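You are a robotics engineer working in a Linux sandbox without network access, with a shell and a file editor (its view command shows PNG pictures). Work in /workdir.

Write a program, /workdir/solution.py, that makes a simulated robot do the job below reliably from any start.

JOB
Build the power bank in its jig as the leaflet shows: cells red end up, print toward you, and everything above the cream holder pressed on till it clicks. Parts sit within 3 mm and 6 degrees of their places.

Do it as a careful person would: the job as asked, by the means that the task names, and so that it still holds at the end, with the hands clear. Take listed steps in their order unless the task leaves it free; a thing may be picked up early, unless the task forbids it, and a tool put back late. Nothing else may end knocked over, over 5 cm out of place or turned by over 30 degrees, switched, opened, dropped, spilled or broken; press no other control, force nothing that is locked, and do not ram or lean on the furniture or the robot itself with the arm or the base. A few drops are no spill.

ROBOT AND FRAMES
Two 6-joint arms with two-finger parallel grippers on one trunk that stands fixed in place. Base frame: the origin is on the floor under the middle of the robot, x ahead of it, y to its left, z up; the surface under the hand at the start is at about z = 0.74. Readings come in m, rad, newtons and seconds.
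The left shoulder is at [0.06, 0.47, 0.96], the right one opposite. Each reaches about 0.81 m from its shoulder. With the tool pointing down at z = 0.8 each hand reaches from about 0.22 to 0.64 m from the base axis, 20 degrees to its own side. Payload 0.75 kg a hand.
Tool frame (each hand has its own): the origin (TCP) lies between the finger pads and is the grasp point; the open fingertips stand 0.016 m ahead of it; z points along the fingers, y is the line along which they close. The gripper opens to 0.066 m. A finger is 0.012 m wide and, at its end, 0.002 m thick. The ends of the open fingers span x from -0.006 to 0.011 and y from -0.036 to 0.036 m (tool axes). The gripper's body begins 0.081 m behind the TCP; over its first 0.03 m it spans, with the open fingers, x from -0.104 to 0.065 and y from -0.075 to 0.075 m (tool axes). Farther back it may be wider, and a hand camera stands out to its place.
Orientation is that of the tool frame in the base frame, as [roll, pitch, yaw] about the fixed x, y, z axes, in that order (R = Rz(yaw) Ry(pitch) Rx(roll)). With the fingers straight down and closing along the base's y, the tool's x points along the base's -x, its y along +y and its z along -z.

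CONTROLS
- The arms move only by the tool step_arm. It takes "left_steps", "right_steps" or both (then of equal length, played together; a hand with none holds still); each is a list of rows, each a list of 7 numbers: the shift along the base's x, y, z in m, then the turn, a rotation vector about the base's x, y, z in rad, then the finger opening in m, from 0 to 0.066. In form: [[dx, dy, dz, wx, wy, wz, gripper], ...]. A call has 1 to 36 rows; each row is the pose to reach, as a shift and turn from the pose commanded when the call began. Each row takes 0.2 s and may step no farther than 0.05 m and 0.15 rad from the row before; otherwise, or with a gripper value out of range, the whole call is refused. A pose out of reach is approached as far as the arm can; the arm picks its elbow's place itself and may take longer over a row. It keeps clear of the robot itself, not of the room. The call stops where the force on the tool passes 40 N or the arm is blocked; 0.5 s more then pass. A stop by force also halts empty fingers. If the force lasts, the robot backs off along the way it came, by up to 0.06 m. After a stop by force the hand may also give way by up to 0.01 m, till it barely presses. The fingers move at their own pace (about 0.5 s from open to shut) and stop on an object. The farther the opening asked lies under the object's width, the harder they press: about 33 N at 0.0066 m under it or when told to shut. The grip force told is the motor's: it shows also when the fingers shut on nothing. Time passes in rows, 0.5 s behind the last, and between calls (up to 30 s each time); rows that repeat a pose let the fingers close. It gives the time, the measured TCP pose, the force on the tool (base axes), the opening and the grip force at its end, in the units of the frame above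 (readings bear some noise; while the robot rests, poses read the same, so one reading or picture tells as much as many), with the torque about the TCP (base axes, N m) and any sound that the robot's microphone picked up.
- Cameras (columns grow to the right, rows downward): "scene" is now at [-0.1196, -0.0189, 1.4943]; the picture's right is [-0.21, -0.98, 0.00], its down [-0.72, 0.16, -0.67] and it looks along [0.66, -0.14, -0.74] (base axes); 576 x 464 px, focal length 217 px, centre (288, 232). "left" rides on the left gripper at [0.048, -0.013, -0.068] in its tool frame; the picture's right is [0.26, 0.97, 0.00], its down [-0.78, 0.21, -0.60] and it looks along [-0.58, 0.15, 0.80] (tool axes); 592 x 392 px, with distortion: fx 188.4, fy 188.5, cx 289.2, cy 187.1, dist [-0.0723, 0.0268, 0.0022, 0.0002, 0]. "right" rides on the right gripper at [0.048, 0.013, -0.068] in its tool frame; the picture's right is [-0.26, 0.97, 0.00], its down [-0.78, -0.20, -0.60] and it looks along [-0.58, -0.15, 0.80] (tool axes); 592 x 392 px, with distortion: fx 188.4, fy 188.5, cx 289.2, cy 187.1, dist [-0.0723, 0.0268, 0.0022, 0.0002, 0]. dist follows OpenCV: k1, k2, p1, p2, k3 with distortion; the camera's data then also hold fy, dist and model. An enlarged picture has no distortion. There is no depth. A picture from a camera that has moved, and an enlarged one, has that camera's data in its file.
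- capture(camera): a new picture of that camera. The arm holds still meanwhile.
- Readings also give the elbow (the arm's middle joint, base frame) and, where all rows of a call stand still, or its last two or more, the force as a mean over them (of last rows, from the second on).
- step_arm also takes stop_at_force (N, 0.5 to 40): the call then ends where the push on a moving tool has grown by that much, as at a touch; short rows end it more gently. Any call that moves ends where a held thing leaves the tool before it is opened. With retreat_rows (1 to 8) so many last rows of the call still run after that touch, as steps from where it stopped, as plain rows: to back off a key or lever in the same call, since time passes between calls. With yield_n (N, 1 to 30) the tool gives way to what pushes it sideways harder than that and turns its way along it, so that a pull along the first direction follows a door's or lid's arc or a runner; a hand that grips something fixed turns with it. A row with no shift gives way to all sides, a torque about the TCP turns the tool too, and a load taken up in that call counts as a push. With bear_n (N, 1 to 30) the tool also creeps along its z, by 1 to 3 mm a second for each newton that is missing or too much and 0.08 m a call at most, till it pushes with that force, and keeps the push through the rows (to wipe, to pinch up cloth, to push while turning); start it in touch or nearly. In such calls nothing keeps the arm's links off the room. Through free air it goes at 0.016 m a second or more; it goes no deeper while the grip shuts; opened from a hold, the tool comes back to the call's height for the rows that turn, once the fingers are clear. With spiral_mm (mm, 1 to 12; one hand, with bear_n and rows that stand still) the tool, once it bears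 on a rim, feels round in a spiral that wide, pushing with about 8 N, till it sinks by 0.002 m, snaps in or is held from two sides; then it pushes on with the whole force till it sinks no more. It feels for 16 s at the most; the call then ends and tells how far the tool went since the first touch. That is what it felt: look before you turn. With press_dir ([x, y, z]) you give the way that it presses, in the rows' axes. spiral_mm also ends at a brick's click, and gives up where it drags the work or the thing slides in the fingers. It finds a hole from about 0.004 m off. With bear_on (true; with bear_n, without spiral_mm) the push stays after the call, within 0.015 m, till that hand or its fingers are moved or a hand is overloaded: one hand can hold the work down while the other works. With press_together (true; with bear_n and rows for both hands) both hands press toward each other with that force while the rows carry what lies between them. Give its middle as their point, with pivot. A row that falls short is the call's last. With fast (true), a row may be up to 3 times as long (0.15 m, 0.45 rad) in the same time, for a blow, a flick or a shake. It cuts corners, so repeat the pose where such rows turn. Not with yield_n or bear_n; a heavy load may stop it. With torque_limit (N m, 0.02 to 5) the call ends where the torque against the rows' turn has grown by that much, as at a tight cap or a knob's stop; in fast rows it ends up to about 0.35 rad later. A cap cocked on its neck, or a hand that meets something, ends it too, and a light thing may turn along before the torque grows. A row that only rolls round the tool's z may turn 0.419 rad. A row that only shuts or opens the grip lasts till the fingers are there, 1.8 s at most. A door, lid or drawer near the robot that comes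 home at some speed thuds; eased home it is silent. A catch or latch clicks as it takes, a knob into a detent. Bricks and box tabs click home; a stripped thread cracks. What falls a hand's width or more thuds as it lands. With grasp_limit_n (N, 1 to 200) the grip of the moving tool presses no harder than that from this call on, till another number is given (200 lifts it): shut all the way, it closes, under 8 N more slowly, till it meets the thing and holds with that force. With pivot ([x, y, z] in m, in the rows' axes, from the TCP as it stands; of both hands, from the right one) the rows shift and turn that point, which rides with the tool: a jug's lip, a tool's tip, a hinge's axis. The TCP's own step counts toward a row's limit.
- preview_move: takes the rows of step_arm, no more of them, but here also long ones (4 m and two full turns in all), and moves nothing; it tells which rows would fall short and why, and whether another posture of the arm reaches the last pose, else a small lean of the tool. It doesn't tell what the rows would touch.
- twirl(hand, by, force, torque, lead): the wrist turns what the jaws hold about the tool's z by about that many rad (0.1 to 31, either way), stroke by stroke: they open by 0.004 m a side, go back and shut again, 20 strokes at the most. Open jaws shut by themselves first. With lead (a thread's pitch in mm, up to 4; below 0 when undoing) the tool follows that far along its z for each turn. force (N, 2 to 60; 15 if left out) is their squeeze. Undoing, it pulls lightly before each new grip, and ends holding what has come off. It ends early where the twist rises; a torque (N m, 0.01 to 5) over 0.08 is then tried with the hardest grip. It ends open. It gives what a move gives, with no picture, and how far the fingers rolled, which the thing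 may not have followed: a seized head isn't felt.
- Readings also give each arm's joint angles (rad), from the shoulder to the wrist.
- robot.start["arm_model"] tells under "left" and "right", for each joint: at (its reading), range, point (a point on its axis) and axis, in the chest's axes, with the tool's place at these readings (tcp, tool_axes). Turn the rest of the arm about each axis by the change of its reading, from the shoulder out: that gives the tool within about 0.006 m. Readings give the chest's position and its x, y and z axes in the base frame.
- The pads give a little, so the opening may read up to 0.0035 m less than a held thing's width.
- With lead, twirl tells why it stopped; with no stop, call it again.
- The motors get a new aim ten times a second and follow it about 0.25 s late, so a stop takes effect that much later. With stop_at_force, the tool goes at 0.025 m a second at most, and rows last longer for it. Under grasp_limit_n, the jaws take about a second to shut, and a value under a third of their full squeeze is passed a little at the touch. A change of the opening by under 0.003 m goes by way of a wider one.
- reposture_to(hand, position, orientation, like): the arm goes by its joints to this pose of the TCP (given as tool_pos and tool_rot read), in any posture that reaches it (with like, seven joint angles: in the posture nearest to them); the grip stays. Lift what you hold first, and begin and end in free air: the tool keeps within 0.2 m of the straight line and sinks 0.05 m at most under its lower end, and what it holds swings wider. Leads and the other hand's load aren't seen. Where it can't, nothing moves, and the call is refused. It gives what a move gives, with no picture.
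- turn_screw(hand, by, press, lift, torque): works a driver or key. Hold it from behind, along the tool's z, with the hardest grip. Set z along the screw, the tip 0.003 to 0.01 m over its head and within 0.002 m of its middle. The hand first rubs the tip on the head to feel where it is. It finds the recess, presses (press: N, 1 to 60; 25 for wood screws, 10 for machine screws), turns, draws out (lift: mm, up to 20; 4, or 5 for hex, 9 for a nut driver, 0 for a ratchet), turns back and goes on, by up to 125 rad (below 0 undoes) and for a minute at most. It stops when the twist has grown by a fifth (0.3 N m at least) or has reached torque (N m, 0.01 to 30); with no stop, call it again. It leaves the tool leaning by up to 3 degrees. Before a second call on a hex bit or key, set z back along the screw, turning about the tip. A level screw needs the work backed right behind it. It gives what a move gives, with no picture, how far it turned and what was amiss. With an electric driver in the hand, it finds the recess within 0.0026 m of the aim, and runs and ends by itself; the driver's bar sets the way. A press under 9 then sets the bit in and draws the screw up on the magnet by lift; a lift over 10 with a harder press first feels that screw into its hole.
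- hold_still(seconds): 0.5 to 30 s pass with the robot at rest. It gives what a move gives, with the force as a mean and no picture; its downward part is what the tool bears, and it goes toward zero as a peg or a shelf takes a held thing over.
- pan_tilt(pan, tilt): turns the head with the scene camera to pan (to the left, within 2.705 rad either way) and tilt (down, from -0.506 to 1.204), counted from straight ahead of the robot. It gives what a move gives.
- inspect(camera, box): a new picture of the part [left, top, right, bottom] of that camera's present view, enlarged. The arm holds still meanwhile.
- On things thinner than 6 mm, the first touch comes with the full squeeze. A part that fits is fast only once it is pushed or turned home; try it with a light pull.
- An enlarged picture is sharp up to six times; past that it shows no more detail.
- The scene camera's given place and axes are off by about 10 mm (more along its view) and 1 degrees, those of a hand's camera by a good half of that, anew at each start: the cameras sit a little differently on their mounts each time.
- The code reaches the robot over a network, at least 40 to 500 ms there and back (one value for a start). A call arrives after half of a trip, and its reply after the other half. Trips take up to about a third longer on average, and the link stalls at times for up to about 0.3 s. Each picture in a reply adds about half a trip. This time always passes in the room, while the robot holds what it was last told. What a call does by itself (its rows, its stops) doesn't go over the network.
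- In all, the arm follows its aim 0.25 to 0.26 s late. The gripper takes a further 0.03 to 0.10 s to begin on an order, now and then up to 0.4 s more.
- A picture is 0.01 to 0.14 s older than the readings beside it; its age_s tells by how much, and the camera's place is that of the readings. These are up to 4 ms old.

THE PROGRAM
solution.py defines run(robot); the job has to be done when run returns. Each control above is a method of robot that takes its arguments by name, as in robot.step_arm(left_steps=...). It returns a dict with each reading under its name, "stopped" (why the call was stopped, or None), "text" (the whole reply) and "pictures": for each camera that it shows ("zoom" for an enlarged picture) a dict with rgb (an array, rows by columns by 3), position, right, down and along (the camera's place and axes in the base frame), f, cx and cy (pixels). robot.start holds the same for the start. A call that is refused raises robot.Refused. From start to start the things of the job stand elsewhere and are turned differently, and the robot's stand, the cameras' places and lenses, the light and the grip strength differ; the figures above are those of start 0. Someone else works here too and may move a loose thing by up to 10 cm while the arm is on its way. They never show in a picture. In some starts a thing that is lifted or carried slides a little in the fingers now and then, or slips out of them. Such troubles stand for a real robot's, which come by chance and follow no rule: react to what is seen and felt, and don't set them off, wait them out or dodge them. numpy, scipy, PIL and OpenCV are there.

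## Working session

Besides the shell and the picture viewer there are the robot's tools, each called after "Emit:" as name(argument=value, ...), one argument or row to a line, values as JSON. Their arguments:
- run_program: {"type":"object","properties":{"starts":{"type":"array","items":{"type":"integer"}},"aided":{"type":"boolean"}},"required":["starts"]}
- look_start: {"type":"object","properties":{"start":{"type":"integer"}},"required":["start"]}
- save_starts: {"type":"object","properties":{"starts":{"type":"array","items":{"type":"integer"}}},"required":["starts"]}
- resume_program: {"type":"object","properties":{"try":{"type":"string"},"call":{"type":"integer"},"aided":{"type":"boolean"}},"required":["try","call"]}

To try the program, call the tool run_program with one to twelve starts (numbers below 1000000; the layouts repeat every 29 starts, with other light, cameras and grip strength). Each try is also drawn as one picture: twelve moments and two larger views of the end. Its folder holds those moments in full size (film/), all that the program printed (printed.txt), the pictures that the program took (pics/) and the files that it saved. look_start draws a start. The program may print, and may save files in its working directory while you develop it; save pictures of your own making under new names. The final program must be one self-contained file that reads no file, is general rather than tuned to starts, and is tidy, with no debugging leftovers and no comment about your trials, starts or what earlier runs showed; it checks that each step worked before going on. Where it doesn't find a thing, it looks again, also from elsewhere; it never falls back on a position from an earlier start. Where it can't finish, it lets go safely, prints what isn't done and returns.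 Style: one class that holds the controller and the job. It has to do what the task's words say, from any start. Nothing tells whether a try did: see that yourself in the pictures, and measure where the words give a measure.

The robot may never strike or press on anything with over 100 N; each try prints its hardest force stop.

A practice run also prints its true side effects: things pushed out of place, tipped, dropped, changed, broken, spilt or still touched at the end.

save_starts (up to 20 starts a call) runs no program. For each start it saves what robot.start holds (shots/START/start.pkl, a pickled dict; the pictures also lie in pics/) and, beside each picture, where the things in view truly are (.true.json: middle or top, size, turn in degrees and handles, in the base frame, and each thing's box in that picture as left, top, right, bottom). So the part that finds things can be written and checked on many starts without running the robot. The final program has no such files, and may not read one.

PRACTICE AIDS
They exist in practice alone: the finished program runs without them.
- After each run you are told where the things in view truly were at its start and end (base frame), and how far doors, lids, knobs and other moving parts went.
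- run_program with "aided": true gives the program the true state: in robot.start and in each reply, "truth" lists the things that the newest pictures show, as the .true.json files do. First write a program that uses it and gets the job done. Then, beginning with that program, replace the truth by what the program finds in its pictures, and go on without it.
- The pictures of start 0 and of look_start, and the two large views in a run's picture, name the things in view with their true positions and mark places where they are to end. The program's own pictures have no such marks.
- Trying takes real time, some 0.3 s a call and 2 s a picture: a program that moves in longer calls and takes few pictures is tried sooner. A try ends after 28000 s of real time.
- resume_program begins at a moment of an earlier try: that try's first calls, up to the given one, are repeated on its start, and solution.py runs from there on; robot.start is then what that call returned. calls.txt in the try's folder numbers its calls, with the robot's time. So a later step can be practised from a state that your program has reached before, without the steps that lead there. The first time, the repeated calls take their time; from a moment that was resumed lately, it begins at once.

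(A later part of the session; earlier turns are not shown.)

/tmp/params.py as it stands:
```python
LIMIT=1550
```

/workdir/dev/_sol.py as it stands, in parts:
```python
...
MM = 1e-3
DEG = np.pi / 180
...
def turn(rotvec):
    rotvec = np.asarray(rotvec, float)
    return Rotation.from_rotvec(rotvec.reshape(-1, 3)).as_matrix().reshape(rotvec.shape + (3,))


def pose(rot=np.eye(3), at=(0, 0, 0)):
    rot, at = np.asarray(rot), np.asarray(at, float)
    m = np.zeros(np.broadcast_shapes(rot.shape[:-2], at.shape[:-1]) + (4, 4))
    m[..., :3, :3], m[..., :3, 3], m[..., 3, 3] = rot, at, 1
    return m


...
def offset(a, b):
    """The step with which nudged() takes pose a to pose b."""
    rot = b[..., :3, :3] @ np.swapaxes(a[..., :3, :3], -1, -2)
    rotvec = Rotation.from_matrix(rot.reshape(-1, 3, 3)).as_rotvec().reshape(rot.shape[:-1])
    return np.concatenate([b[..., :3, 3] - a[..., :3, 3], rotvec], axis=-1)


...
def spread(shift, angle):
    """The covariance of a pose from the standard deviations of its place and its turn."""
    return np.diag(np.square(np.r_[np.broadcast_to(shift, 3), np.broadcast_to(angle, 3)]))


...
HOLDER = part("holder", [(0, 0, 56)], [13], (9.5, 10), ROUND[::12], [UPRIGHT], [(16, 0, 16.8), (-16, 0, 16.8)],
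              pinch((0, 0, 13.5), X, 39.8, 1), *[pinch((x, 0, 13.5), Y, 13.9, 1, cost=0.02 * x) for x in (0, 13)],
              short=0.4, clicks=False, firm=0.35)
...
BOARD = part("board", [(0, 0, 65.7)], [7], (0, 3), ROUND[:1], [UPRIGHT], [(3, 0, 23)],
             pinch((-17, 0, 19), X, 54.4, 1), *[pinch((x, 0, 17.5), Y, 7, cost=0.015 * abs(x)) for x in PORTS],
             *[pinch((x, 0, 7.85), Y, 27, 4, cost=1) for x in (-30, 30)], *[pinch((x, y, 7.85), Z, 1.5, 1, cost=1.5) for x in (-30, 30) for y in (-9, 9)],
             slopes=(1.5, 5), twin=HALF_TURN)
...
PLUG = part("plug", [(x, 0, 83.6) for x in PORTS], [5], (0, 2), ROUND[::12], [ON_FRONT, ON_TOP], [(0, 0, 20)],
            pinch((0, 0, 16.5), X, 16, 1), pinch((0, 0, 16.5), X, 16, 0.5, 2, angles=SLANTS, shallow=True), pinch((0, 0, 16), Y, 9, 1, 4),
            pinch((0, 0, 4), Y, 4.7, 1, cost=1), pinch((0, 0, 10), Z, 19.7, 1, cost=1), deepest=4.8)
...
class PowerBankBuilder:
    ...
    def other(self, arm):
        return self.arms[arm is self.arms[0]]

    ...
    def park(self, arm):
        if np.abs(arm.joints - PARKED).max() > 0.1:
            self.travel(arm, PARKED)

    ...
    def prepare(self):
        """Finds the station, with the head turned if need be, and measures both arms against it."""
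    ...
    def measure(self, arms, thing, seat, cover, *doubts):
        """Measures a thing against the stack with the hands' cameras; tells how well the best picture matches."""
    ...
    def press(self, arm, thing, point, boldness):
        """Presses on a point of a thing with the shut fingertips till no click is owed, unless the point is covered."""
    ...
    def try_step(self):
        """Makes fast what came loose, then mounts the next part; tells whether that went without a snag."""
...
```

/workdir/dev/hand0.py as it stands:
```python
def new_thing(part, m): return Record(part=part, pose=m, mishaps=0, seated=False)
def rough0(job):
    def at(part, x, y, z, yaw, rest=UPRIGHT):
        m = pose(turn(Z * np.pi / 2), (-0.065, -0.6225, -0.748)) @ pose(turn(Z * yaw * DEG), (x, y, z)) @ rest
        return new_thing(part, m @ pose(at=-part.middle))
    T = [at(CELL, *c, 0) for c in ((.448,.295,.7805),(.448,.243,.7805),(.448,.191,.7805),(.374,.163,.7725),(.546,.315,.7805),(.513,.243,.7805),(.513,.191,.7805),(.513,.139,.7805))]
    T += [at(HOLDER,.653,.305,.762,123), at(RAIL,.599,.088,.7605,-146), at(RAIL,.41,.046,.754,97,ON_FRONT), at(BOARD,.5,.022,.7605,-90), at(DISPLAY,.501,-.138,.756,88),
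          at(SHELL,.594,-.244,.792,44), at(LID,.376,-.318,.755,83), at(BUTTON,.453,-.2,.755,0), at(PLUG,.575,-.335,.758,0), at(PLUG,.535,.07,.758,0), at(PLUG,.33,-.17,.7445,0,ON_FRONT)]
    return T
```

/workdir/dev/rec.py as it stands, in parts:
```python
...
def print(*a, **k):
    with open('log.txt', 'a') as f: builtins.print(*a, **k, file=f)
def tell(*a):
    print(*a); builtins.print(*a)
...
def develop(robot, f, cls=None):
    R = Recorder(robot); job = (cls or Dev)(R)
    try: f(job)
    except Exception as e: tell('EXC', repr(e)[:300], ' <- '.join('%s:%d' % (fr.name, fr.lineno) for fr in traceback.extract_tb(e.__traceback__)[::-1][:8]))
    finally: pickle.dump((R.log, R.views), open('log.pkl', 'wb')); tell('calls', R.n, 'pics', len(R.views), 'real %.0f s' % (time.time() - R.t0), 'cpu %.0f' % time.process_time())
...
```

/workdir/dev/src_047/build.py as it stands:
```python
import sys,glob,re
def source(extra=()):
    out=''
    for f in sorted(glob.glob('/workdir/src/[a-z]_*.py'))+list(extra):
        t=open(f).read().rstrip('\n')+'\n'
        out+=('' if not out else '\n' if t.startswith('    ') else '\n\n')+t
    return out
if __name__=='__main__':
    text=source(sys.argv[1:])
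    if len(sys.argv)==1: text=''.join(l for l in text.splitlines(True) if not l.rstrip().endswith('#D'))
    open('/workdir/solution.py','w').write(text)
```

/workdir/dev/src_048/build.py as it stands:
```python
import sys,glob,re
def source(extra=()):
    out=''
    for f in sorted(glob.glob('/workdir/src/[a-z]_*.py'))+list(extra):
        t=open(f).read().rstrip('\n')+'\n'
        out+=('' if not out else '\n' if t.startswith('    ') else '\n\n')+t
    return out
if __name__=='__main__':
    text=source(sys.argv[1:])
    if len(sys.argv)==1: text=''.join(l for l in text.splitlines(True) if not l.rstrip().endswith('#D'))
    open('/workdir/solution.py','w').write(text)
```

View /workdir/pics/a.png

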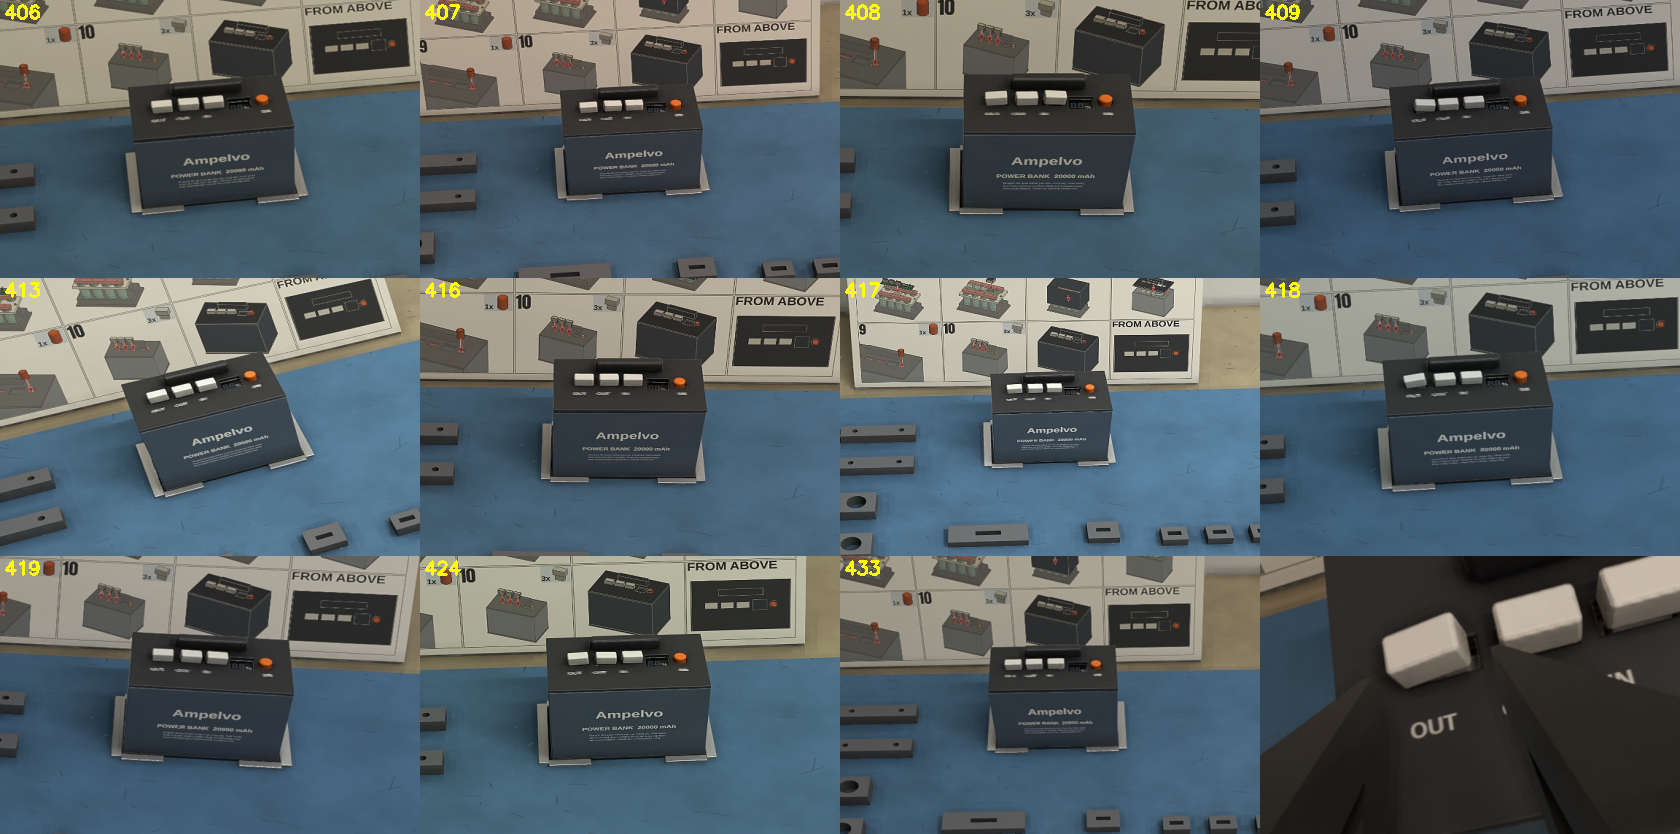

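```bash
cd /workdir/dev; cat go.sh; cat $(grep -o "[a-z_0-9/]*\.py" go.sh | grep -v build | head -1) 2>/dev/null | head -120; awk '/^== plug/{p=1} p' ../runs/047_start418/log.txt | tail -32 | cut -c1-150
```

```text
#!/bin/bash
# go.sh exp.py 'python lines'
cd /workdir/src; echo "$2" > /tmp/params.py; python3 build.py ../dev/rec.py ../dev/hand0.py ../dev/$1 /tmp/params.py; cd ..; python3 -c "import solution"; date
   1195 stack left 0.75/296 [-0.2 -0.3  0.3] [0. 1. 0.] sd [0.5 0.2 0.2] [2. 2. 2.]
   1195   thing 0.65/59 [-0.3  0.3 -0.5] [2. 4. 2.] sd [0.3 0.1 0.2] [ 6. 11.  7.]
   alight 1198 [-0.4  0.3  2.3] [-0.4  0.4  0.3]
    F 2.2 [-0.3  0.1 -1. ] [-1.8, -1.4, 4.7]
    F 4.3 [-0.2  0.3 -1.3] [-3.3, -3.2, 6.8]
    F 6.5 [-0.1  0.3 -1.5] [-4.1, -5.4, 8.8]
    F 8.7 [-0.2  0.2 -1.6] [-5.0, -4.1, 11.9]
    F 10.8 [-0.3  0.3 -1.6] [-5.8, -5.2, 13.7]
    F 13.0 [-0.2  0.4 -2. ] [3.1, 3.2, 16.4]
   jab 1205 [1.  0.  3.6] [-4.  2. -2.]
   1206 stack right 0.74/96 [-0.5  0.5 -0.3] [ 0. -0. -0.] sd [0.4 0.5 0.4] [5. 4. 2.]
   1206   thing 0.94/31 [-0.  -0.1  0.5] [3. 8. 3.] sd [0.4 0.3 0.8] [15. 27. 15.]
   1207 stack left 0.76/202 [-0.4  0.5 -0.3] [ 1.  3. -2.] sd [0.6 0.2 0.2] [2. 2. 2.]
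   1207   thing 0.78/35 [-0.3  0.4 -0.7] [ 2.  4. -4.] sd [0.3 0.2 0.2] [11. 16. 10.]
   1209 stack right 0.73/76 [ 0.3 -0.6  0.4] [ 0. -1.  2.] sd [0.4 0.5 0.4] [5. 4. 3.]
   1209   thing 0.82/44 [-0.2 -0.4  0.4] [-7.  2.  3.] sd [0.4 0.3 0.6] [ 7. 13.  9.]
   1210 stack left 0.76/261 [ 0.  -0.3  0.2] [-1. -2.  4.] sd [0.5 0.2 0.2] [2. 2. 2.]
   1210   thing 0.67/57 [-0.1  0.1 -0. ] [3. 5. 2.] sd [0.3 0.1 0.2] [ 6. 10.  6.]
   alight 1212 [-0.6  0.1  3.4] [-0.7 -0.   0.8]
    F 2.2 [ 0.  -0.1 -0.4] [-0.4, -1.0, 5.1]
    F 4.3 [ 0.1 -0.2 -1.5] [-6.2, -7.2, 6.9]
    F 6.5 [ 0.1 -0.1 -1.9] [2.9, 3.1, 9.0]
    F 8.7 [ 0.4  0.1 -2.3] [-4.5, -6.0, 11.3]
  SOUND 1217 heard snap
    F 10.8 [ 1.5  0.1 -5.3] [-1.3, -1.5, 13.1]
   jab 1218 [-0.6 -0.6  0.4] [-1. -8.  1.]
   1221 stack right 0.76/132 [ 0.6 -0.4  1.1] [ 2.  5. -1.] sd [0.4 0.5 0.4] [5. 4. 3.]
   1221   thing 0.79/51 [-1.  -0.1  0.8] [ 13. -66.  56.] sd [0.3 0.5 0.8] [17. 19. 15.]
   seated 0.79 [ -1.   -0.1   0.8  12.7 -66.5  55.8]
The power bank is built.
ce:58 ce:44 ce:48 ce:27 ce:50 ce:62 ce:62 ce:44 ho:56 ra:60 ra:61 bo:34 di:60 sh:66 li:70 bu!:39 bu!:78 bu:57 pl:38 pl:83 pl:68 owed 0 left 0
calls 1227 pics 323 real 2441 s cpu 323
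```

```bash
cd /workdir; awk '/^== plug/{p=1} p' runs/047_start433/log.txt | grep -n "==\|SOUND\|seated\|Snag\|jab\|press" | cut -c1-150 | head -40; sed -n 1,140p src/g_plan.py
```

```text
1:== plug [-37.   0.  84.] call 1138 real 2570 owed 0 try 0
23:   jab 1188 [ 1.2 -1.1  3.9] [-3. -3.  7.]
30:   seated 0.73 [   2.2   -2.9    3.6 -118.8 -226.    35. ]
33:   seated 0.78 [   1.6   -0.5    2.7  -77.5 -226.   -52.2]
34:Snag: the plug is not in its seat.
35:== plug [-37.   0.  84.] call 1200 real 2645 owed 1 try 1
57:   jab 1234 [0.9 0.1 3.2] [-2.  2.  1.]
71:  SOUND 1248 heard snap
73:   jab 1249 [-2.   0.1  0.5] [-6.  5. -0.]
76:   seated 0.95 [ -1.   -0.5   0.4  33.2 -30.6 -19. ]
77:== plug [-17.   0.  84.] call 1252 real 2711 owed 0 try 0
120:  SOUND 1344 heard snap
122:   jab 1345 [-0.7 -0.1  0.8] [-2. 14. -6.]
125:   seated 0.97 [ 0.1  0.8 -1.  -5.1 26.6 -6.1]
126:== plug [ 3.  0. 84.] call 1348 real 2866 owed 0 try 0
171:   jab 1447 [-1.6  0.7  0.2] [-8. 26. -6.]
178:   seated 0.92 [  0.2   0.5   0.5  20.8  29.8 -37. ]
180:   press plug [  4.   0. 104.] tilt 41 roll 0
184:  SOUND 1471 heard snap
188:   seated 0.88 [ 0.3  0.1  0.2 18.8  4.1 -4.7]
    # ------------------------------------------------------------ planning grasps
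    # A part gets from grasp to grasp by being set down on the table or by being handed over.
    # Costs stand for risk; they are infinite for what can't be done.

    def reach_costs(self, arm, *tools):
        """The cost of passing through these tool poses, for both wrist postures."""
        joints = self.postures(arm, np.array(tools))
        room = np.where(np.abs(np.diff(joints, axis=0)).max((0, -1)) < 0.9, self.freedom(arm, joints).min(0), 0)
        return np.where(room > 0.1, (0.3 / np.maximum(room, 0.1)) ** 2, np.inf)

    def pick_costs(self, arm, tools, widths, room, solids, others=None):
        """The cost of coming to these tool poses and of lifting from them, and the opening to come with.

        The fingers keep clear of the solids as they come, and of the others, if there are any, as they close."""
        back = tools @ pose(at=-RUN_IN * Z)
        costs = self.reach_costs(arm, back, tools, shifted(tools, LIFT * Z)).min(-1)
        ok = np.flatnonzero(np.isfinite(costs) & (carry(tools, PALM_SHAPE.corners.reshape(-1, 3))[..., 2].min(1) > TABLE))
        run_in = np.minimum(*[hand_gaps(tools[ok] @ pose(at=-by * Z), widths[ok] + 2 * SPARES[1], solids) for by in (0.015, RUN_IN)])
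        ok, run_in = ok[run_in > -MM], run_in[run_in > -MM]
        run_in = np.minimum(run_in, hand_gaps(tools[ok], widths[ok], others or solids))
        openings = np.minimum(widths[ok] + 2 * SPARES[:, None], WIDEST)
        risks = np.array([gap_cost(np.minimum(hand_gaps(tools[ok], opening, solids), run_in)) + gap_cost(own[ok]) for opening, own in zip(openings, room)])
        total, best = np.full(len(tools), np.inf), widths.copy()
        total[ok], best[ok] = costs[ok] + risks.min(0), openings[risks.argmin(0), np.arange(len(ok))]
        return total, best

    def pick_table(self, arm, part, poses, solids):
        """pick_costs for the part at each of these poses, each of its like turns and each grasp."""
        tools = (poses[:, None] @ part.turns)[:, :, None] @ part.grasps
        repeats = len(poses) * len(part.turns)
        costs, openings = self.pick_costs(arm, tools.reshape(-1, 4, 4), np.tile(part.widths, repeats), np.tile(part.room, repeats), solids)
        return costs.reshape(tools.shape[:3]), openings.reshape(tools.shape[:3])

    @staticmethod
    def slope(arm, part):
        """The turn that makes the far corner of the part's foot its lowest."""
        return np.cross(Z, np.r_[part.slopes * np.sign(-arm.base[:2, 3]), 0])

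    def seat_costs(self, arm, part, seat, grasps, widths, solids):
        """The poses in which the part may enter its seat (turned alike, leaning), and their cost with each grasp."""
        goals = (seat @ pose(turn(np.outer(LEANS, X)))[:, None] @ part.turns).reshape(-1, 4, 4)
        tools = (goals[:, None] @ grasps).reshape(-1, 4, 4)
        sloping = (nudged(goals, np.r_[(part.entries[0] + HOVER / 2) * Z, self.slope(arm, part)])[:, None] @ grasps).reshape(-1, 4, 4)
        costs = 3 * self.reach_costs(arm, shifted(tools, part.release.mean() * Z), sloping, shifted(sloping, -HOVER * Z)).min(-1)
        ok = np.flatnonzero(np.isfinite(costs))
        openings, high = np.tile(widths, len(goals))[ok] + 2 * SPARES[0], shifted(tools[ok], part.release[1] * Z)
        costs[ok] += gap_cost(np.minimum(*[hand_gaps(high @ pose(at=-by * Z), openings, solids) for by in (0, 0.012)]))
        costs[ok] += 0.15 * gap_cost(np.maximum(hand_gaps(tools[ok], openings, solids), 0)) + 1.5 * (1 - tools[ok, 2, 0])
        return goals, costs.reshape(len(goals), -1) + np.repeat(40 * LEANS, len(part.turns))[:, None]

    @staticmethod
    def pass_costs(part, grasps, widths, taken):
        """The cost of handing the part from these grasps to the part's grasp number taken, for each like turn."""
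        tools = (inverse(part.turns @ part.grasps[taken])[:, None] @ grasps).reshape(-1, 4, 4)
        ok = np.flatnonzero(tools[:, 2, 2] < 0.35)
        taker = placed((fingers_shape(part.widths[taken] + 2 * SPARES[1]), EYE), (fingers_shape(part.widths[taken]), EYE), (PALM_SHAPE, EYE), (WRIST_SHAPE, EYE))
        costs = np.full(len(tools), np.inf)
        costs[ok] = 3 + 2 * gap_cost(np.minimum(*[hand_gaps(tools[ok], np.tile(widths, len(part.turns))[ok] + by, taker) for by in (0, 2 * SPARES[0])]) - MM)
        costs[ok] += 1 + tools[ok, 2, 2]
        return costs.reshape(len(part.turns), -1)

    def free_spot(self, part, arm=None):
        """A place on the table as far as may be from all things: between the arms, or out of the way before one of them."""
        spots = np.array([(x, y, 0) for x in np.arange(-0.12, 0.121, 0.02) for y in np.arange(-0.33, -0.245, 0.02)])
        spots[:, 0] += 0.3 * self.midline + 0.7 * arm.base[0, 3] if arm else self.midline
        things = np.array([carry(m, body.middle) for body, m in self.lying()] + [Z + Y])
        sizes = np.array([body.size.max() / 2 for body, _ in self.lying()] + [0])
        clear = (np.linalg.norm(spots[:, None, :2] - things[:, :2], axis=2) - sizes).min(1) - part.size.max() / 2
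        reach = np.max([np.linalg.norm(spots[:, :2] - each.base[:2, 3], axis=1) for each in ([arm] if arm else self.arms)], 0)
        return spots[np.argmax(np.minimum(clear, 0.04) + 0.3 * np.minimum(clear, 0.14) - 0.5 * np.abs(reach - np.clip(reach, 0.32, 0.53)) - 0.1 * np.abs(spots[:, 1] + 0.3))]

    @staticmethod
    def resting_places(part, spot, attitudes=None):
        """The part's poses on the table at a spot, in its safe attitudes unless others are given."""
        places = part.rests if attitudes is None else attitudes
        at = spot - carry(places, part.middle)
        at[:, 2] = TABLE - carry(places, part.points)[..., 2].min(1)
        return shifted(places, at)

    def rest_costs(self, arm, places, solids):
        """The poses from which the held thing may be let go onto these places, and their costs."""
        goals = (places[:, None] @ arm.held.part.turns).reshape(-1, 4, 4)
        tips = FINGER_SKIN[:, :3] + arm.grip_width / 2 * Y
        drops = np.maximum(TABLE - carry(goals @ arm.grasp, np.vstack([tips, tips * [1, -1, 1]]))[..., 2].min(1), 0)
        goals, n = shifted(goals, np.outer(drops, Z)), len(goals)
        costs = self.pick_costs(arm, shifted(goals @ arm.grasp, MM * Z), np.full(n, arm.grip_width), np.tile(SPARES[:, None], n), solids)[0]
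        return goals, costs + 2 * drops / MM

    def chart(self, thing, seat):
        """For each hand and grasp, what it still costs to get the thing to the seat."""
        part, solids = thing.part, self.obstacles(thing)
        places = self.resting_places(part, self.free_spot(part))
        rest = np.array([self.pick_table(arm, part, places, solids)[0].min(1) for arm in self.arms])
        values = np.array([self.seat_costs(arm, part, seat, part.grasps, part.widths, solids)[1].min(0) for arm in self.arms]) + part.costs
        for _ in range(3):
            from_rest = 3 + (rest + values[:, None]).min((0, 2))
            better = (rest + from_rest[:, None]).min(1)
            for giver in (0, 1):
                for taken in cheapest(values[1 - giver]):
                    if taken not in part.passes:
                        part.passes[taken] = self.pass_costs(part, part.grasps, part.widths, taken).min(0)
                    better[giver] = np.minimum(better[giver], part.passes[taken] + values[1 - giver, taken])
            values = np.minimum(values, better + part.costs)
        return Record(seat=seat, solids=solids, values=values, places=places, from_rest=3 + (rest + values[:, None]).min((0, 2)),
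                      anew=lambda: self.chart(thing, seat))

    def chart_aside(self, thing):
        """For each hand and grasp, what it costs to set the thing down out of the way."""
        part, solids = thing.part, self.obstacles(thing)
        values = [self.pick_table(arm, part, self.resting_places(part, self.free_spot(part, arm)), solids)[0].min((0, 1)) for arm in self.arms]
        return Record(seat=part.seats[0], values=values + part.costs, anew=lambda: self.chart_aside(thing))

    def eased_costs(self, arm, thing, grasps, rise, twist, lean):
        """pick_costs for a hand that is raised, and turned so that its fingers turn the thing as they close; with its poses."""
        part, tools, solids = thing.part, shifted(thing.pose @ grasps, rise * Z), self.obstacles(thing)
        widths, room = np.tile(part.widths, len(part.turns)), np.tile(part.room, len(part.turns))
        pivots, swings = pose(at=carry(tools, PAD)), pose(turn(twist * Z + lean * np.cross(tools[:, :3, 1], Z)))
        swings = pivots @ swings @ inverse(pivots)
        if twist or lean:
            widths = widths * np.cos(lean) / np.cos(twist) + 0.012 * (np.tan(abs(twist)) + np.sin(abs(lean)))
            costs, openings = self.pick_costs(arm, swings @ tools, widths, np.tile(SPARES[:, None], len(tools)), self.obstacles(), solids)
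            costs += 12 * (widths > 0.5 * part.size.max()) * bool(twist)
            for i in np.flatnonzero(np.isfinite(costs)):
                costs[i] += gap_cost(distances(carry(swings[i] @ thing.pose, part.points) + 4 * MM * Z, solids).min())
        else:
            costs, openings = self.pick_costs(arm, tools, widths, room, solids)
        costs[(np.abs(tools[:, 2, 1]) > 0.3) & bool(rise or twist or lean)] = np.inf
        return costs, openings, inverse(thing.pose) @ tools, inverse(thing.pose) @ swings @ tools

    def best_pick(self, thing, values):
        """The cheapest way to take up a thing that lies somewhere, given what each hand and grasp still cost after it."""
        part, best = thing.part, Record(cost=np.inf)
        grasps = (part.turns[:, None] @ part.grasps).reshape(-1, 4, 4)
        for rise, twist, lean, cost in EASINGS:
            for arm, value in zip(self.arms, values):
                if best.cost > value.min() + cost + 1 and not (twist and part.turns is ROUND):
                    costs, openings, held, aims = self.eased_costs(arm, thing, grasps, rise, twist, lean)
                    costs += cost + np.tile(value, len(part.turns)) + self.random.uniform(0, self.mishaps, costs.shape)
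                    for failed in (inverse(thing.pose) @ tool for tool in self.fumbles):
                        parallel = np.abs((aims * failed)[:, :3, :3].sum(1)).min(1) > np.cos(25 * DEG)
```

```bash
cd /workdir/dev; cat rec.py | head -90; cat hand0.py | head -60
```

```text
# ---- development recorder (never part of the final file)
import pickle, time, traceback, os, copy
np.set_printoptions(linewidth=220, suppress=True, precision=3)
import builtins
LOG = []
def print(*a, **k):
    with open('log.txt', 'a') as f: builtins.print(*a, **k, file=f)
def tell(*a):
    print(*a); builtins.print(*a)
KIND = {p.name: p for p in PARTS}
class Recorder:
    def __init__(s, robot):
        s.r = robot; s.start = robot.start; s.Refused = robot.Refused; s.log = []; s.n = 0; s.npic = 0; s.job = None; s.t0 = time.time(); s.views = []
    def __getattr__(s, name):
        def f(**kw):
            try: r = getattr(s.r, name)(**kw)
            except s.Refused as e:
                s.log.append(dict(call=name, kw=kw, n=s.n, refused=str(e))); print('REFUSED', name, str(e)[:40 if name == 'reposture_to' else 200]); raise
            s.n += 1
            e = {k: v for k, v in r.items() if k != 'pictures'}; e.update(call=name, kw=kw, n=s.n); s.log.append(e); s.last = r
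            for k in r:
                if 'sound' in k or 'heard' in k: print('  SOUND', s.n, k, r[k])
            if r.get('stopped'): print('  STOPPED', s.n, r['stopped'])
            return r
        return f
def save_view(job, pic, arm):
    n = job.robot.n
    cv2.imwrite('v%04d.png' % n, pic.rgb[..., ::-1])
    job.robot.views.append(dict(n=n, f=pic.f, centre=pic.centre, pose=pic.pose.copy(), blockers=pic.blockers, arm=arm.name if arm else None,
        tools={a.name: job.tool(a) for a in job.arms}, openings={a.name: a.opening for a in job.arms}))
    pic.n = n
def checkpoint(job, name=None):
    state = {k: v for k, v in job.__dict__.items() if k not in ('robot', 'lenses', 'setbacks')}
    for t in job.things: t.part = t.part.name
    pickle.dump(state, open('state_%04d.pkl' % job.robot.n, 'wb'))
    for t in job.things: t.part = KIND[t.part]
    if name != 'quiet': print('checkpoint', job.robot.n, name or '', 'real %.0f s' % (time.time() - job.robot.t0))
def restore(job, path):
    job.__dict__.update(pickle.load(open(path, 'rb'))); job.robot.n = int(path[-8:-4])
    for t in job.things: t.part = KIND[t.part]
    job.note(job.robot.start)
class Dev(PowerBankBuilder):
    def trace(self, tag, found, before, frame=None, at=None):
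        after = frame if found is None else found.pose
        step = offset(before, after)
        if at is not None:
            step[:3] = carry(after, at) - at
        if found is None:
            step[:3] = carry(after, PAD) - carry(before, PAD)
        elif frame is not None:
            step = (step.reshape(2, 3) @ frame[:3, :3]).ravel()
        print("   %d %s" % (self.robot.n, tag), "" if found is None else "%.2f/%d" % (found.match, found.seen), (step[:3] * 1e3).round(1), (step[3:] * 1e3).round(),
              "" if found is None else "sd %s %s" % ((np.sqrt(np.diag(found.cover))[:3] * 1e3).round(1), (np.sqrt(np.diag(found.cover))[3:] * 1e3).round()))
    def look(self, arm, points=None):
        pic = super().look(arm, points); save_view(self, pic, arm); checkpoint(self, 'quiet'); return pic
def develop(robot, f, cls=None):
    R = Recorder(robot); job = (cls or Dev)(R)
    try: f(job)
    except Exception as e: tell('EXC', repr(e)[:300], ' <- '.join('%s:%d' % (fr.name, fr.lineno) for fr in traceback.extract_tb(e.__traceback__)[::-1][:8]))
    finally: pickle.dump((R.log, R.views), open('log.pkl', 'wb')); tell('calls', R.n, 'pics', len(R.views), 'real %.0f s' % (time.time() - R.t0), 'cpu %.0f' % time.process_time())
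def tl(az, tilt, roll=0):
    """tool rotation: z tilted from straight down toward azimuth az (station frame); roll 0 = camera on the inner side"""
    return turn(Z * az * DEG) @ turn(Y * (180 - tilt) * DEG) @ turn(Z * roll * DEG)
def at_pad(rot, p): return pose(rot, np.array(p) * MM - rot @ PAD)
def goto(job, arm, T):
    S = job.postures(arm, T); S = S[leeway(S) > 0.02]
    if not len(S): raise Snag('no ik %s' % T[:3, 3])
    job.swing(arm, S[np.abs(S - arm.joints).sum(1).argmin()])
def miss(job, arm, T): return ((carry(job.tool(arm), PAD) - carry(T, PAD)) * 1e3).round(2), (offset(T, job.tool(arm))[3:] * 1e3).round(0)
def new_thing(part, m): return Record(part=part, pose=m, mishaps=0, seated=False)
def rough0(job):
    def at(part, x, y, z, yaw, rest=UPRIGHT):
        m = pose(turn(Z * np.pi / 2), (-0.065, -0.6225, -0.748)) @ pose(turn(Z * yaw * DEG), (x, y, z)) @ rest
        return new_thing(part, m @ pose(at=-part.middle))
    T = [at(CELL, *c, 0) for c in ((.448,.295,.7805),(.448,.243,.7805),(.448,.191,.7805),(.374,.163,.7725),(.546,.315,.7805),(.513,.243,.7805),(.513,.191,.7805),(.513,.139,.7805))]
    T += [at(HOLDER,.653,.305,.762,123), at(RAIL,.599,.088,.7605,-146), at(RAIL,.41,.046,.754,97,ON_FRONT), at(BOARD,.5,.022,.7605,-90), at(DISPLAY,.501,-.138,.756,88),
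          at(SHELL,.594,-.244,.792,44), at(LID,.376,-.318,.755,83), at(BUTTON,.453,-.2,.755,0), at(PLUG,.575,-.335,.758,0), at(PLUG,.535,.07,.758,0), at(PLUG,.33,-.17,.7445,0,ON_FRONT)]
    return T
```

```bash
cd /workdir/dev; cat > x12.py <<'EOF'
class Mini(Dev):
    lean = 0
    def to_do(self):
        return [(p, s) for p, s in super().to_do() if p in (HOLDER, BOARD, PLUG)]
    def missing(self):
        return [p for p in super().missing()]
    def clear_jig(self, scene): pass
    def insert(self, arm, goal):
        if arm.held.part is PLUG:
            goal = pose(at=goal[:3, 3] + 4 * MM * Z) @ pose(turn(self.lean * DEG * Y)) @ pose(goal[:3, :3], -4 * MM * Z)
        super().insert(arm, goal)
    def true(self, tag):
        ts = [t for t in self.robot.last.get('truth', []) if t['centre'][2] > .82 and abs(t['centre'][0] - .623) < .012 and ('plug' in t['name'] or 'board' in t['name'])]
        tell(tag, self.robot.n, 'owed', self.owed, ' '.join('%s(%.0f %.0f %.0f yaw %.0f tilt %d)' % (t['name'][-4:], *(np.array(t['centre']) * 1e3 - [623, -65, 843]), (t['yaw'] % 180) - 90, t['tilt']) for t in sorted(ts, key=lambda t: t['centre'][1])))
def exp(job):
    job.prepare()
    k = int(abs(job.robot.start['left_tool_pos'][0]) * 1e4) % 2
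    leans = [(7, -10, 4), (-7, 10, -4)][k]
    for _ in range(10):
        if not job.to_do() or job.robot.n > 620: break
        part, seat = job.to_do()[0]
        if part is PLUG: job.lean = leans[3 - len(job.to_do())] if not job.mishaps else 0
        print('==', part.name, job.lean)
        ok = job.try_step(); job.mishaps = 0 if ok else job.mishaps + 1
        if part is PLUG: job.true('lean %d ok %s' % (job.lean, ok))
        if part is PLUG and ok:
            thing, arm = job.built[-1], job.nearer
            job.park(job.other(arm))
            for side in (np.sign(job.lean) or 1) * np.array([-1, 1] if len(job.to_do()) == 2 else [-1]):
                PLUG.firm = 0.95
                try:
                    job.press(arm, thing, np.array([5.5 * side * np.sign(thing.pose[0, 0]), 0, 20]) * MM, 1)
                    s = thing.pose; job.measure((arm,), thing, s, spread([MM, MM, 2 * MM], 0.08)); print('vision', offset(s, thing.pose) * 1e3); thing.pose = s
                except Snag as e: tell('snag', e)
                PLUG.firm = 0
                job.true('  pressed %d' % side)
def run(robot): develop(robot, exp, Mini)
EOF
./go.sh x12.py ""; rm -rf /workdir/runs/047_*; mkdir -p /tmp/keep; mv /workdir/runs/048_* /tmp/keep/; du -sh /workdir
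```

```text
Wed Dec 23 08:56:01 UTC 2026
142M	/workdir
```

Emit:
run_program(
  starts=[406,407,408,409,440,441],
  aided=true,
)

```text
start 406: the program ran to its end; ended at 661 s after 455 calls; force stops 0; side effects: none; picture: runs/049_start406/film.png
truly, at the start (base frame, m): teal battery cell middle [0.448, 0.295, 0.78], turned 90.0 degrees; teal battery cell middle [0.448, 0.243, 0.78], turned 130.0 degrees; teal battery cell middle [0.448, 0.191, 0.78], turned 170.0 degrees; teal battery cell middle [0.374, 0.163, 0.772], turned 9.0 degrees; teal battery cell middle [0.546, 0.315, 0.78], turned -15.0 degrees; teal battery cell middle [0.513, 0.243, 0.78], turned -70.0 degrees; teal battery cell middle [0.513, 0.191, 0.78], turned -30.0 degrees; teal battery cell middle [0.513, 0.139, 0.78], turned 10.0 degrees; cream cell holder middle [0.653, 0.305, 0.762], turned 123.0 degrees; red contact rail middle [0.599, 0.088, 0.76], turned -146.0 degrees; red contact rail middle [0.41, 0.046, 0.754], turned 97.0 degrees; green charge board middle [0.5, 0.022, 0.76], turned -90.0 degrees; white charge display middle [0.501, -0.138, 0.756], turned 88.0 degrees; grey case shell middle [0.594, -0.244, 0.792], turned 44.0 degrees; black case lid middle [0.376, -0.318, 0.755], turned 83.0 degrees; orange button cap middle [0.453, -0.2, 0.755], turned -141.0 degrees
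truly, at the end (base frame, m): teal battery cell middle [0.448, 0.295, 0.78], turned 90.0 degrees; teal battery cell middle [0.448, 0.243, 0.78], turned 130.0 degrees; teal battery cell middle [0.448, 0.191, 0.78], turned 170.0 degrees; teal battery cell middle [0.374, 0.163, 0.772], turned 9.0 degrees; teal battery cell middle [0.546, 0.315, 0.78], turned -15.0 degrees; teal battery cell middle [0.513, 0.243, 0.78], turned -70.0 degrees; teal battery cell middle [0.513, 0.191, 0.78], turned -30.0 degrees; teal battery cell middle [0.513, 0.139, 0.78], turned 10.0 degrees; cream cell holder middle [0.629, -0.065, 0.814], turned -91.0 degrees; red contact rail middle [0.599, 0.088, 0.76], turned -146.0 degrees; red contact rail middle [0.41, 0.046, 0.754], turned 97.0 degrees; green charge board middle [0.628, -0.065, 0.829], turned -91.0 degrees; white charge display middle [0.501, -0.138, 0.756], turned 88.0 degrees; grey case shell middle [0.594, -0.244, 0.792], turned 44.0 degrees; black case lid middle [0.376, -0.318, 0.755], turned 83.0 degrees; white dust plug middle [0.627, -0.068, 0.84], turned -90.0 degrees
lean 7 ok True 226 owed 0 oard(-1 -1 -16 yaw 0 tilt 0)
  pressed -1 249 owed 0 oard(-1 -1 -16 yaw 0 tilt 0)
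  pressed 1 271 owed 0 oard(-1 0 -16 yaw 0 tilt 0)
lean -10 ok False 297 owed 1 oard(-1 0 -16 yaw 0 tilt 0)
lean 0 ok True 333 owed 0 oard(4 0 -14 yaw -1 tilt 3)
  pressed -1 351 owed 0 oard(3 0 -14 yaw -1 tilt 3)
lean 4 ok True 431 owed 0 oard(4 0 -14 yaw 0 tilt 3)
  pressed -1 449 owed 0 oard(5 0 -14 yaw -1 tilt 3)
calls 449 pics 112 real 581 s cpu 106

start 407: the program ran to its end; ended at 1192 s after 694 calls; force stops 0; side effects: none; picture: runs/049_start407/film.png
truly, at the start (base frame, m): teal battery cell middle [0.415, 0.4, 0.772], turned -140.0 degrees; teal battery cell middle [0.448, 0.243, 0.78], turned 130.0 degrees; teal battery cell middle [0.448, 0.191, 0.78], turned 170.0 degrees; teal battery cell middle [0.417, -0.076, 0.78], turned -45.0 degrees; teal battery cell middle [0.527, 0.346, 0.772], turned 31.0 degrees; teal battery cell middle [0.513, 0.243, 0.78], turned -70.0 degrees; teal battery cell middle [0.513, 0.191, 0.78], turned -30.0 degrees; teal battery cell middle [0.553, 0.113, 0.78], turned 40.0 degrees; cream cell holder middle [0.65, 0.296, 0.763], turned -165.0 degrees; red contact rail middle [0.376, 0.223, 0.75], turned 45.0 degrees; red contact rail middle [0.535, 0.025, 0.754], turned -108.0 degrees; green charge board middle [0.407, -0.142, 0.759], turned 176.0 degrees; white charge display middle [0.692, -0.215, 0.756], turned -153.0 degrees; grey case shell middle [0.524, -0.305, 0.792], turned 53.0 degrees; black case lid middle [0.638, -0.45, 0.759], turned -14.0 degrees; orange button cap middle [0.394, -0.314, 0.747], turned 145.0 degrees
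truly, at the end (base frame, m): teal battery cell middle [0.415, 0.4, 0.772], turned -140.0 degrees; teal battery cell middle [0.448, 0.243, 0.78], turned 130.0 degrees; teal battery cell middle [0.448, 0.191, 0.78], turned 170.0 degrees; teal battery cell middle [0.417, -0.076, 0.78], turned -45.0 degrees; teal battery cell middle [0.527, 0.346, 0.772], turned 31.0 degrees; teal battery cell middle [0.513, 0.243, 0.78], turned -70.0 degrees; teal battery cell middle [0.513, 0.191, 0.78], turned -30.0 degrees; teal battery cell middle [0.553, 0.113, 0.78], turned 39.0 degrees; cream cell holder middle [0.623, -0.065, 0.812], turned -90.0 degrees; red contact rail middle [0.376, 0.223, 0.75], turned 45.0 degrees; red contact rail middle [0.535, 0.025, 0.754], turned -108.0 degrees; green charge board middle [0.622, -0.065, 0.827], turned -89.0 degrees; white charge display middle [0.692, -0.215, 0.756], turned -153.0 degrees; grey case shell middle [0.524, -0.305, 0.792], turned 53.0 degrees; black case lid middle [0.294, -0.206, 0.751], turned 60.0 degrees; orange button cap middle [0.394, -0.314, 0.747], turned 145.0 degrees
lean 7 ok True 257 owed 0 oard(-1 -1 -16 yaw 0 tilt 0)
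  pressed -1 281 owed 0 oard(-1 -1 -16 yaw 0 tilt 0)
  pressed 1 303 owed 0 oard(-1 -1 -16 yaw 0 tilt 0)
lean -10 ok True 366 owed 0 oard(-1 0 -16 yaw 1 tilt 0)
  pressed 1 383 owed 0 oard(-1 0 -16 yaw 1 tilt 0)
lean 4 ok False 399 owed 1 oard(-1 0 -16 yaw 1 tilt 0)
lean 0 ok False 449 owed 1 oard(-1 0 -16 yaw 1 tilt 0)
lean 0 ok False 556 owed 1 oard(-1 0 -16 yaw 1 tilt 0)
lean 0 ok False 691 owed 1 oard(-1 0 -16 yaw 1 tilt 0)
calls 691 pics 220 real 1104 s cpu 380

start 408: the program ran to its end; ended at 707 s after 490 calls; force stops 0; side effects: none; picture: runs/049_start408/film.png
truly, at the start (base frame, m): teal battery cell middle [0.338, 0.352, 0.772], turned -177.0 degrees; teal battery cell middle [0.448, 0.243, 0.78], turned 130.0 degrees; teal battery cell middle [0.305, 0.192, 0.772], turned -135.0 degrees; teal battery cell middle [0.351, 0.022, 0.772], turned -81.0 degrees; teal battery cell middle [0.534, 0.376, 0.749], turned -180.0 degrees; teal battery cell middle [0.513, 0.243, 0.78], turned -70.0 degrees; teal battery cell middle [0.513, 0.191, 0.78], turned -30.0 degrees; teal battery cell middle [0.545, 0.142, 0.78], turned -145.0 degrees; cream cell holder middle [0.608, 0.27, 0.763], turned -90.0 degrees; red contact rail middle [0.552, 0.225, 0.754], turned -93.0 degrees; red contact rail middle [0.68, 0.13, 0.754], turned 118.0 degrees; green charge board middle [0.388, -0.068, 0.752], turned -97.0 degrees; white charge display middle [0.509, -0.052, 0.756], turned -120.0 degrees; grey case shell middle [0.579, -0.209, 0.792], turned 39.0 degrees; black case lid middle [0.654, -0.368, 0.759], turned 8.0 degrees; white dust plug middle [0.424, -0.273, 0.758], turned 38.0 degrees
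truly, at the end (base frame, m): teal battery cell middle [0.338, 0.352, 0.772], turned -177.0 degrees; teal battery cell middle [0.448, 0.243, 0.78], turned 130.0 degrees; teal battery cell middle [0.305, 0.192, 0.772], turned -135.0 degrees; teal battery cell middle [0.351, 0.022, 0.772], turned -81.0 degrees; teal battery cell middle [0.534, 0.376, 0.749], turned -180.0 degrees; teal battery cell middle [0.513, 0.243, 0.78], turned -70.0 degrees; teal battery cell middle [0.513, 0.191, 0.78], turned -30.0 degrees; teal battery cell middle [0.545, 0.142, 0.78], turned -145.0 degrees; cream cell holder middle [0.622, -0.065, 0.812], turned -90.0 degrees; red contact rail middle [0.552, 0.225, 0.754], turned -93.0 degrees; red contact rail middle [0.68, 0.13, 0.754], turned 118.0 degrees; green charge board middle [0.623, -0.065, 0.827], turned -90.0 degrees; white charge display middle [0.509, -0.052, 0.756], turned -120.0 degrees; grey case shell middle [0.579, -0.209, 0.792], turned 39.0 degrees; black case lid middle [0.654, -0.368, 0.759], turned 8.0 degrees; white dust plug middle [0.623, -0.029, 0.841], turned 89.0 degrees
lean -7 ok True 308 owed 0 oard(0 -1 -16 yaw 0 tilt 0)
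  pressed 1 331 owed 0 oard(0 0 -16 yaw 0 tilt 0)
  pressed -1 346 owed 0 oard(1 0 -16 yaw 0 tilt 0)
lean 10 ok True 406 owed 0 oard(1 -1 -16 yaw 0 tilt 0)
  pressed -1 427 owed 0 oard(0 -1 -16 yaw 0 tilt 0)
lean -4 ok True 464 owed 0 oard(-1 0 -16 yaw 0 tilt 0) plug(-1 37 0 yaw 1 tilt 3)
  pressed 1 482 owed 0 oard(0 0 -16 yaw 0 tilt 0) plug(0 36 -2 yaw -1 tilt 15)
calls 482 pics 119 real 600 s cpu 89

start 409: the program ran to its end; ended at 932 s after 552 calls; force stops 0; side effects: none; picture: runs/049_start409/film.png
truly, at the start (base frame, m): teal battery cell middle [0.491, 0.349, 0.772], turned 113.0 degrees; teal battery cell middle [0.448, 0.243, 0.78], turned 130.0 degrees; teal battery cell middle [0.385, 0.272, 0.772], turned 67.0 degrees; teal battery cell middle [0.362, 0.106, 0.772], turned -93.0 degrees; teal battery cell middle [0.549, 0.263, 0.78], turned 97.0 degrees; teal battery cell middle [0.513, 0.243, 0.78], turned -70.0 degrees; teal battery cell middle [0.513, 0.191, 0.78], turned -30.0 degrees; teal battery cell middle [0.534, 0.093, 0.78], turned -49.0 degrees; cream cell holder middle [0.608, 0.27, 0.763], turned -90.0 degrees; red contact rail middle [0.706, -0.143, 0.754], turned -73.0 degrees; red contact rail middle [0.513, -0.003, 0.754], turned 99.0 degrees; green charge board middle [0.384, -0.081, 0.753], turned -179.0 degrees; white charge display middle [0.535, -0.376, 0.756], turned 94.0 degrees; grey case shell middle [0.546, -0.214, 0.792], turned 28.0 degrees; black case lid middle [0.533, -0.494, 0.756], turned -89.0 degrees; orange button cap middle [0.377, -0.17, 0.747], turned -121.0 degrees
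truly, at the end (base frame, m): teal battery cell middle [0.491, 0.349, 0.772], turned 113.0 degrees; teal battery cell middle [0.448, 0.243, 0.78], turned 130.0 degrees; teal battery cell middle [0.385, 0.272, 0.772], turned 67.0 degrees; teal battery cell middle [0.362, 0.106, 0.772], turned -93.0 degrees; teal battery cell middle [0.549, 0.263, 0.78], turned 97.0 degrees; teal battery cell middle [0.513, 0.243, 0.78], turned -70.0 degrees; teal battery cell middle [0.513, 0.191, 0.78], turned -30.0 degrees; teal battery cell middle [0.534, 0.093, 0.78], turned -50.0 degrees; cream cell holder middle [0.627, -0.065, 0.816], turned 88.0 degrees; red contact rail middle [0.706, -0.143, 0.754], turned -73.0 degrees; red contact rail middle [0.513, -0.003, 0.754], turned 99.0 degrees; green charge board middle [0.627, -0.064, 0.83], turned -90.0 degrees; white charge display middle [0.535, -0.376, 0.756], turned 94.0 degrees; grey case shell middle [0.546, -0.214, 0.792], turned 28.0 degrees; black case lid middle [0.533, -0.494, 0.756], turned -89.0 degrees; orange button cap middle [0.377, -0.17, 0.747], turned -121.0 degrees
lean -7 ok True 291 owed 0 oard(0 -1 -16 yaw 2 tilt 0)
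  pressed 1 308 owed 0 oard(0 -1 -16 yaw 2 tilt 0)
  pressed -1 324 owed 0 oard(0 -1 -16 yaw 2 tilt 0)
lean 10 ok False 375 owed 1 oard(0 -1 -16 yaw 2 tilt 0)
lean 0 ok True 424 owed 0 oard(5 2 -13 yaw -1 tilt 0)
  pressed -1 442 owed 0 oard(1 -1 -13 yaw -1 tilt 3)
lean -4 ok True 528 owed 0 oard(0 -1 -13 yaw 0 tilt 3)
  pressed 1 547 owed 0 oard(4 1 -13 yaw 0 tilt 0)
calls 547 pics 130 real 735 s cpu 124

start 440: the program ran to its end; ended at 916 s after 498 calls; force stops 0; side effects: none; picture: runs/049_start440/film.png
truly, at the start (base frame, m): teal battery cell middle [0.474, 0.35, 0.772], turned 130.0 degrees; teal battery cell middle [0.448, 0.243, 0.78], turned 130.0 degrees; teal battery cell middle [0.448, 0.191, 0.78], turned 170.0 degrees; teal battery cell middle [0.362, 0.122, 0.772], turned 93.0 degrees; teal battery cell middle [0.513, 0.295, 0.78], turned -110.0 degrees; teal battery cell middle [0.678, 0.276, 0.78], turned 30.0 degrees; teal battery cell middle [0.549, 0.155, 0.78], turned 148.0 degrees; teal battery cell middle [0.513, 0.139, 0.78], turned 10.0 degrees; cream cell holder middle [0.608, 0.27, 0.763], turned -90.0 degrees; red contact rail middle [0.723, 0.193, 0.754], turned 144.0 degrees; red contact rail middle [0.352, 0.176, 0.75], turned 152.0 degrees; green charge board middle [0.523, -0.039, 0.761], turned -2.0 degrees; white charge display middle [0.362, -0.379, 0.748], turned 66.0 degrees; grey case shell middle [0.556, -0.252, 0.792], turned -1.0 degrees; black case lid middle [0.671, -0.427, 0.759], turned -10.0 degrees; orange button cap middle [0.337, -0.078, 0.747], turned 68.0 degrees
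truly, at the end (base frame, m): teal battery cell middle [0.474, 0.35, 0.772], turned 130.0 degrees; teal battery cell middle [0.448, 0.243, 0.78], turned 130.0 degrees; teal battery cell middle [0.448, 0.191, 0.78], turned 170.0 degrees; teal battery cell middle [0.362, 0.122, 0.772], turned 93.0 degrees; teal battery cell middle [0.513, 0.295, 0.78], turned -110.0 degrees; teal battery cell middle [0.678, 0.276, 0.78], turned 30.0 degrees; teal battery cell middle [0.549, 0.155, 0.78], turned 148.0 degrees; teal battery cell middle [0.513, 0.139, 0.78], turned 10.0 degrees; cream cell holder middle [0.622, -0.066, 0.812], turned 90.0 degrees; red contact rail middle [0.723, 0.193, 0.754], turned 143.0 degrees; red contact rail middle [0.352, 0.176, 0.75], turned 152.0 degrees; green charge board middle [0.622, -0.066, 0.827], turned -90.0 degrees; white charge display middle [0.362, -0.379, 0.748], turned 66.0 degrees; grey case shell middle [0.556, -0.252, 0.792], turned -1.0 degrees; black case lid middle [0.671, -0.427, 0.759], turned -10.0 degrees; orange button cap middle [0.337, -0.078, 0.747], turned 68.0 degrees
lean 7 ok True 283 owed 0 oard(-1 0 -16 yaw 0 tilt 0)
  pressed -1 300 owed 0 oard(-1 0 -16 yaw 0 tilt 0)
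  pressed 1 322 owed 0 oard(-1 0 -16 yaw 0 tilt 0)
lean -10 ok False 349 owed 1 oard(-1 0 -16 yaw 0 tilt 0)
lean 0 ok True 385 owed 0 oard(0 0 -16 yaw 0 tilt 0)
  pressed -1 403 owed 0 oard(0 0 -16 yaw 0 tilt 0)
lean 4 ok True 476 owed 0 oard(-1 -1 -16 yaw 0 tilt 0)
  pressed -1 496 owed 0 oard(-1 -1 -16 yaw 0 tilt 0)
calls 496 pics 127 real 692 s cpu 122

start 441: the program ran to its end; ended at 889 s after 576 calls; force stops 0; side effects: none; picture: runs/049_start441/film.png
truly, at the start (base frame, m): teal battery cell middle [0.582, 0.378, 0.772], turned 7.0 degrees; teal battery cell middle [0.448, 0.243, 0.78], turned 130.0 degrees; teal battery cell middle [0.448, 0.191, 0.78], turned 170.0 degrees; teal battery cell middle [0.329, 0.13, 0.772], turned -180.0 degrees; teal battery cell middle [0.694, 0.284, 0.78], turned 103.0 degrees; teal battery cell middle [0.513, 0.243, 0.78], turned -70.0 degrees; teal battery cell middle [0.513, 0.191, 0.78], turned -30.0 degrees; teal battery cell middle [0.556, 0.123, 0.78], turned -125.0 degrees; cream cell holder middle [0.608, 0.27, 0.763], turned -90.0 degrees; red contact rail middle [0.509, -0.099, 0.754], turned -68.0 degrees; red contact rail middle [0.616, 0.032, 0.754], turned 9.0 degrees; green charge board middle [0.375, 0.034, 0.752], turned 101.0 degrees; white charge display middle [0.517, -0.23, 0.756], turned -14.0 degrees; grey case shell middle [0.636, -0.186, 0.792], turned -173.0 degrees; black case lid middle [0.49, -0.493, 0.757], turned -62.0 degrees; orange button cap middle [0.302, -0.177, 0.747], turned 102.0 degrees
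truly, at the end (base frame, m): teal battery cell middle [0.582, 0.378, 0.772], turned 7.0 degrees; teal battery cell middle [0.448, 0.243, 0.78], turned 130.0 degrees; teal battery cell middle [0.448, 0.191, 0.78], turned 170.0 degrees; teal battery cell middle [0.329, 0.13, 0.772], turned -180.0 degrees; teal battery cell middle [0.694, 0.284, 0.78], turned 103.0 degrees; teal battery cell middle [0.513, 0.243, 0.78], turned -70.0 degrees; teal battery cell middle [0.513, 0.191, 0.78], turned -30.0 degrees; teal battery cell middle [0.556, 0.123, 0.78], turned -125.0 degrees; cream cell holder middle [0.622, -0.066, 0.812], turned 90.0 degrees; red contact rail middle [0.509, -0.099, 0.754], turned -68.0 degrees; red contact rail middle [0.616, 0.032, 0.754], turned 9.0 degrees; green charge board middle [0.622, -0.066, 0.827], turned -90.0 degrees; white charge display middle [0.517, -0.23, 0.756], turned -14.0 degrees; grey case shell middle [0.636, -0.186, 0.792], turned -173.0 degrees; black case lid middle [0.49, -0.493, 0.757], turned -62.0 degrees; orange button cap middle [0.302, -0.177, 0.747], turned 102.0 degrees
lean -7 ok True 344 owed 0 oard(1 -1 -16 yaw 0 tilt 0)
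  pressed 1 366 owed 0 oard(1 -1 -16 yaw 0 tilt 0)
  pressed -1 388 owed 0 oard(1 -1 -16 yaw 0 tilt 0)
lean 10 ok True 467 owed 0 oard(0 0 -14 yaw 0 tilt 2)
  pressed -1 487 owed 0 oard(-1 0 -14 yaw 0 tilt 2)
lean -4 ok False 512 owed 1 oard(-1 0 -14 yaw 0 tilt 2)
lean 0 ok True 547 owed 0 oard(-1 -1 -16 yaw 0 tilt 0)
  pressed -1 569 owed 0 oard(-1 -1 -16 yaw 0 tilt 0)
calls 569 pics 146 real 750 s cpu 135
```

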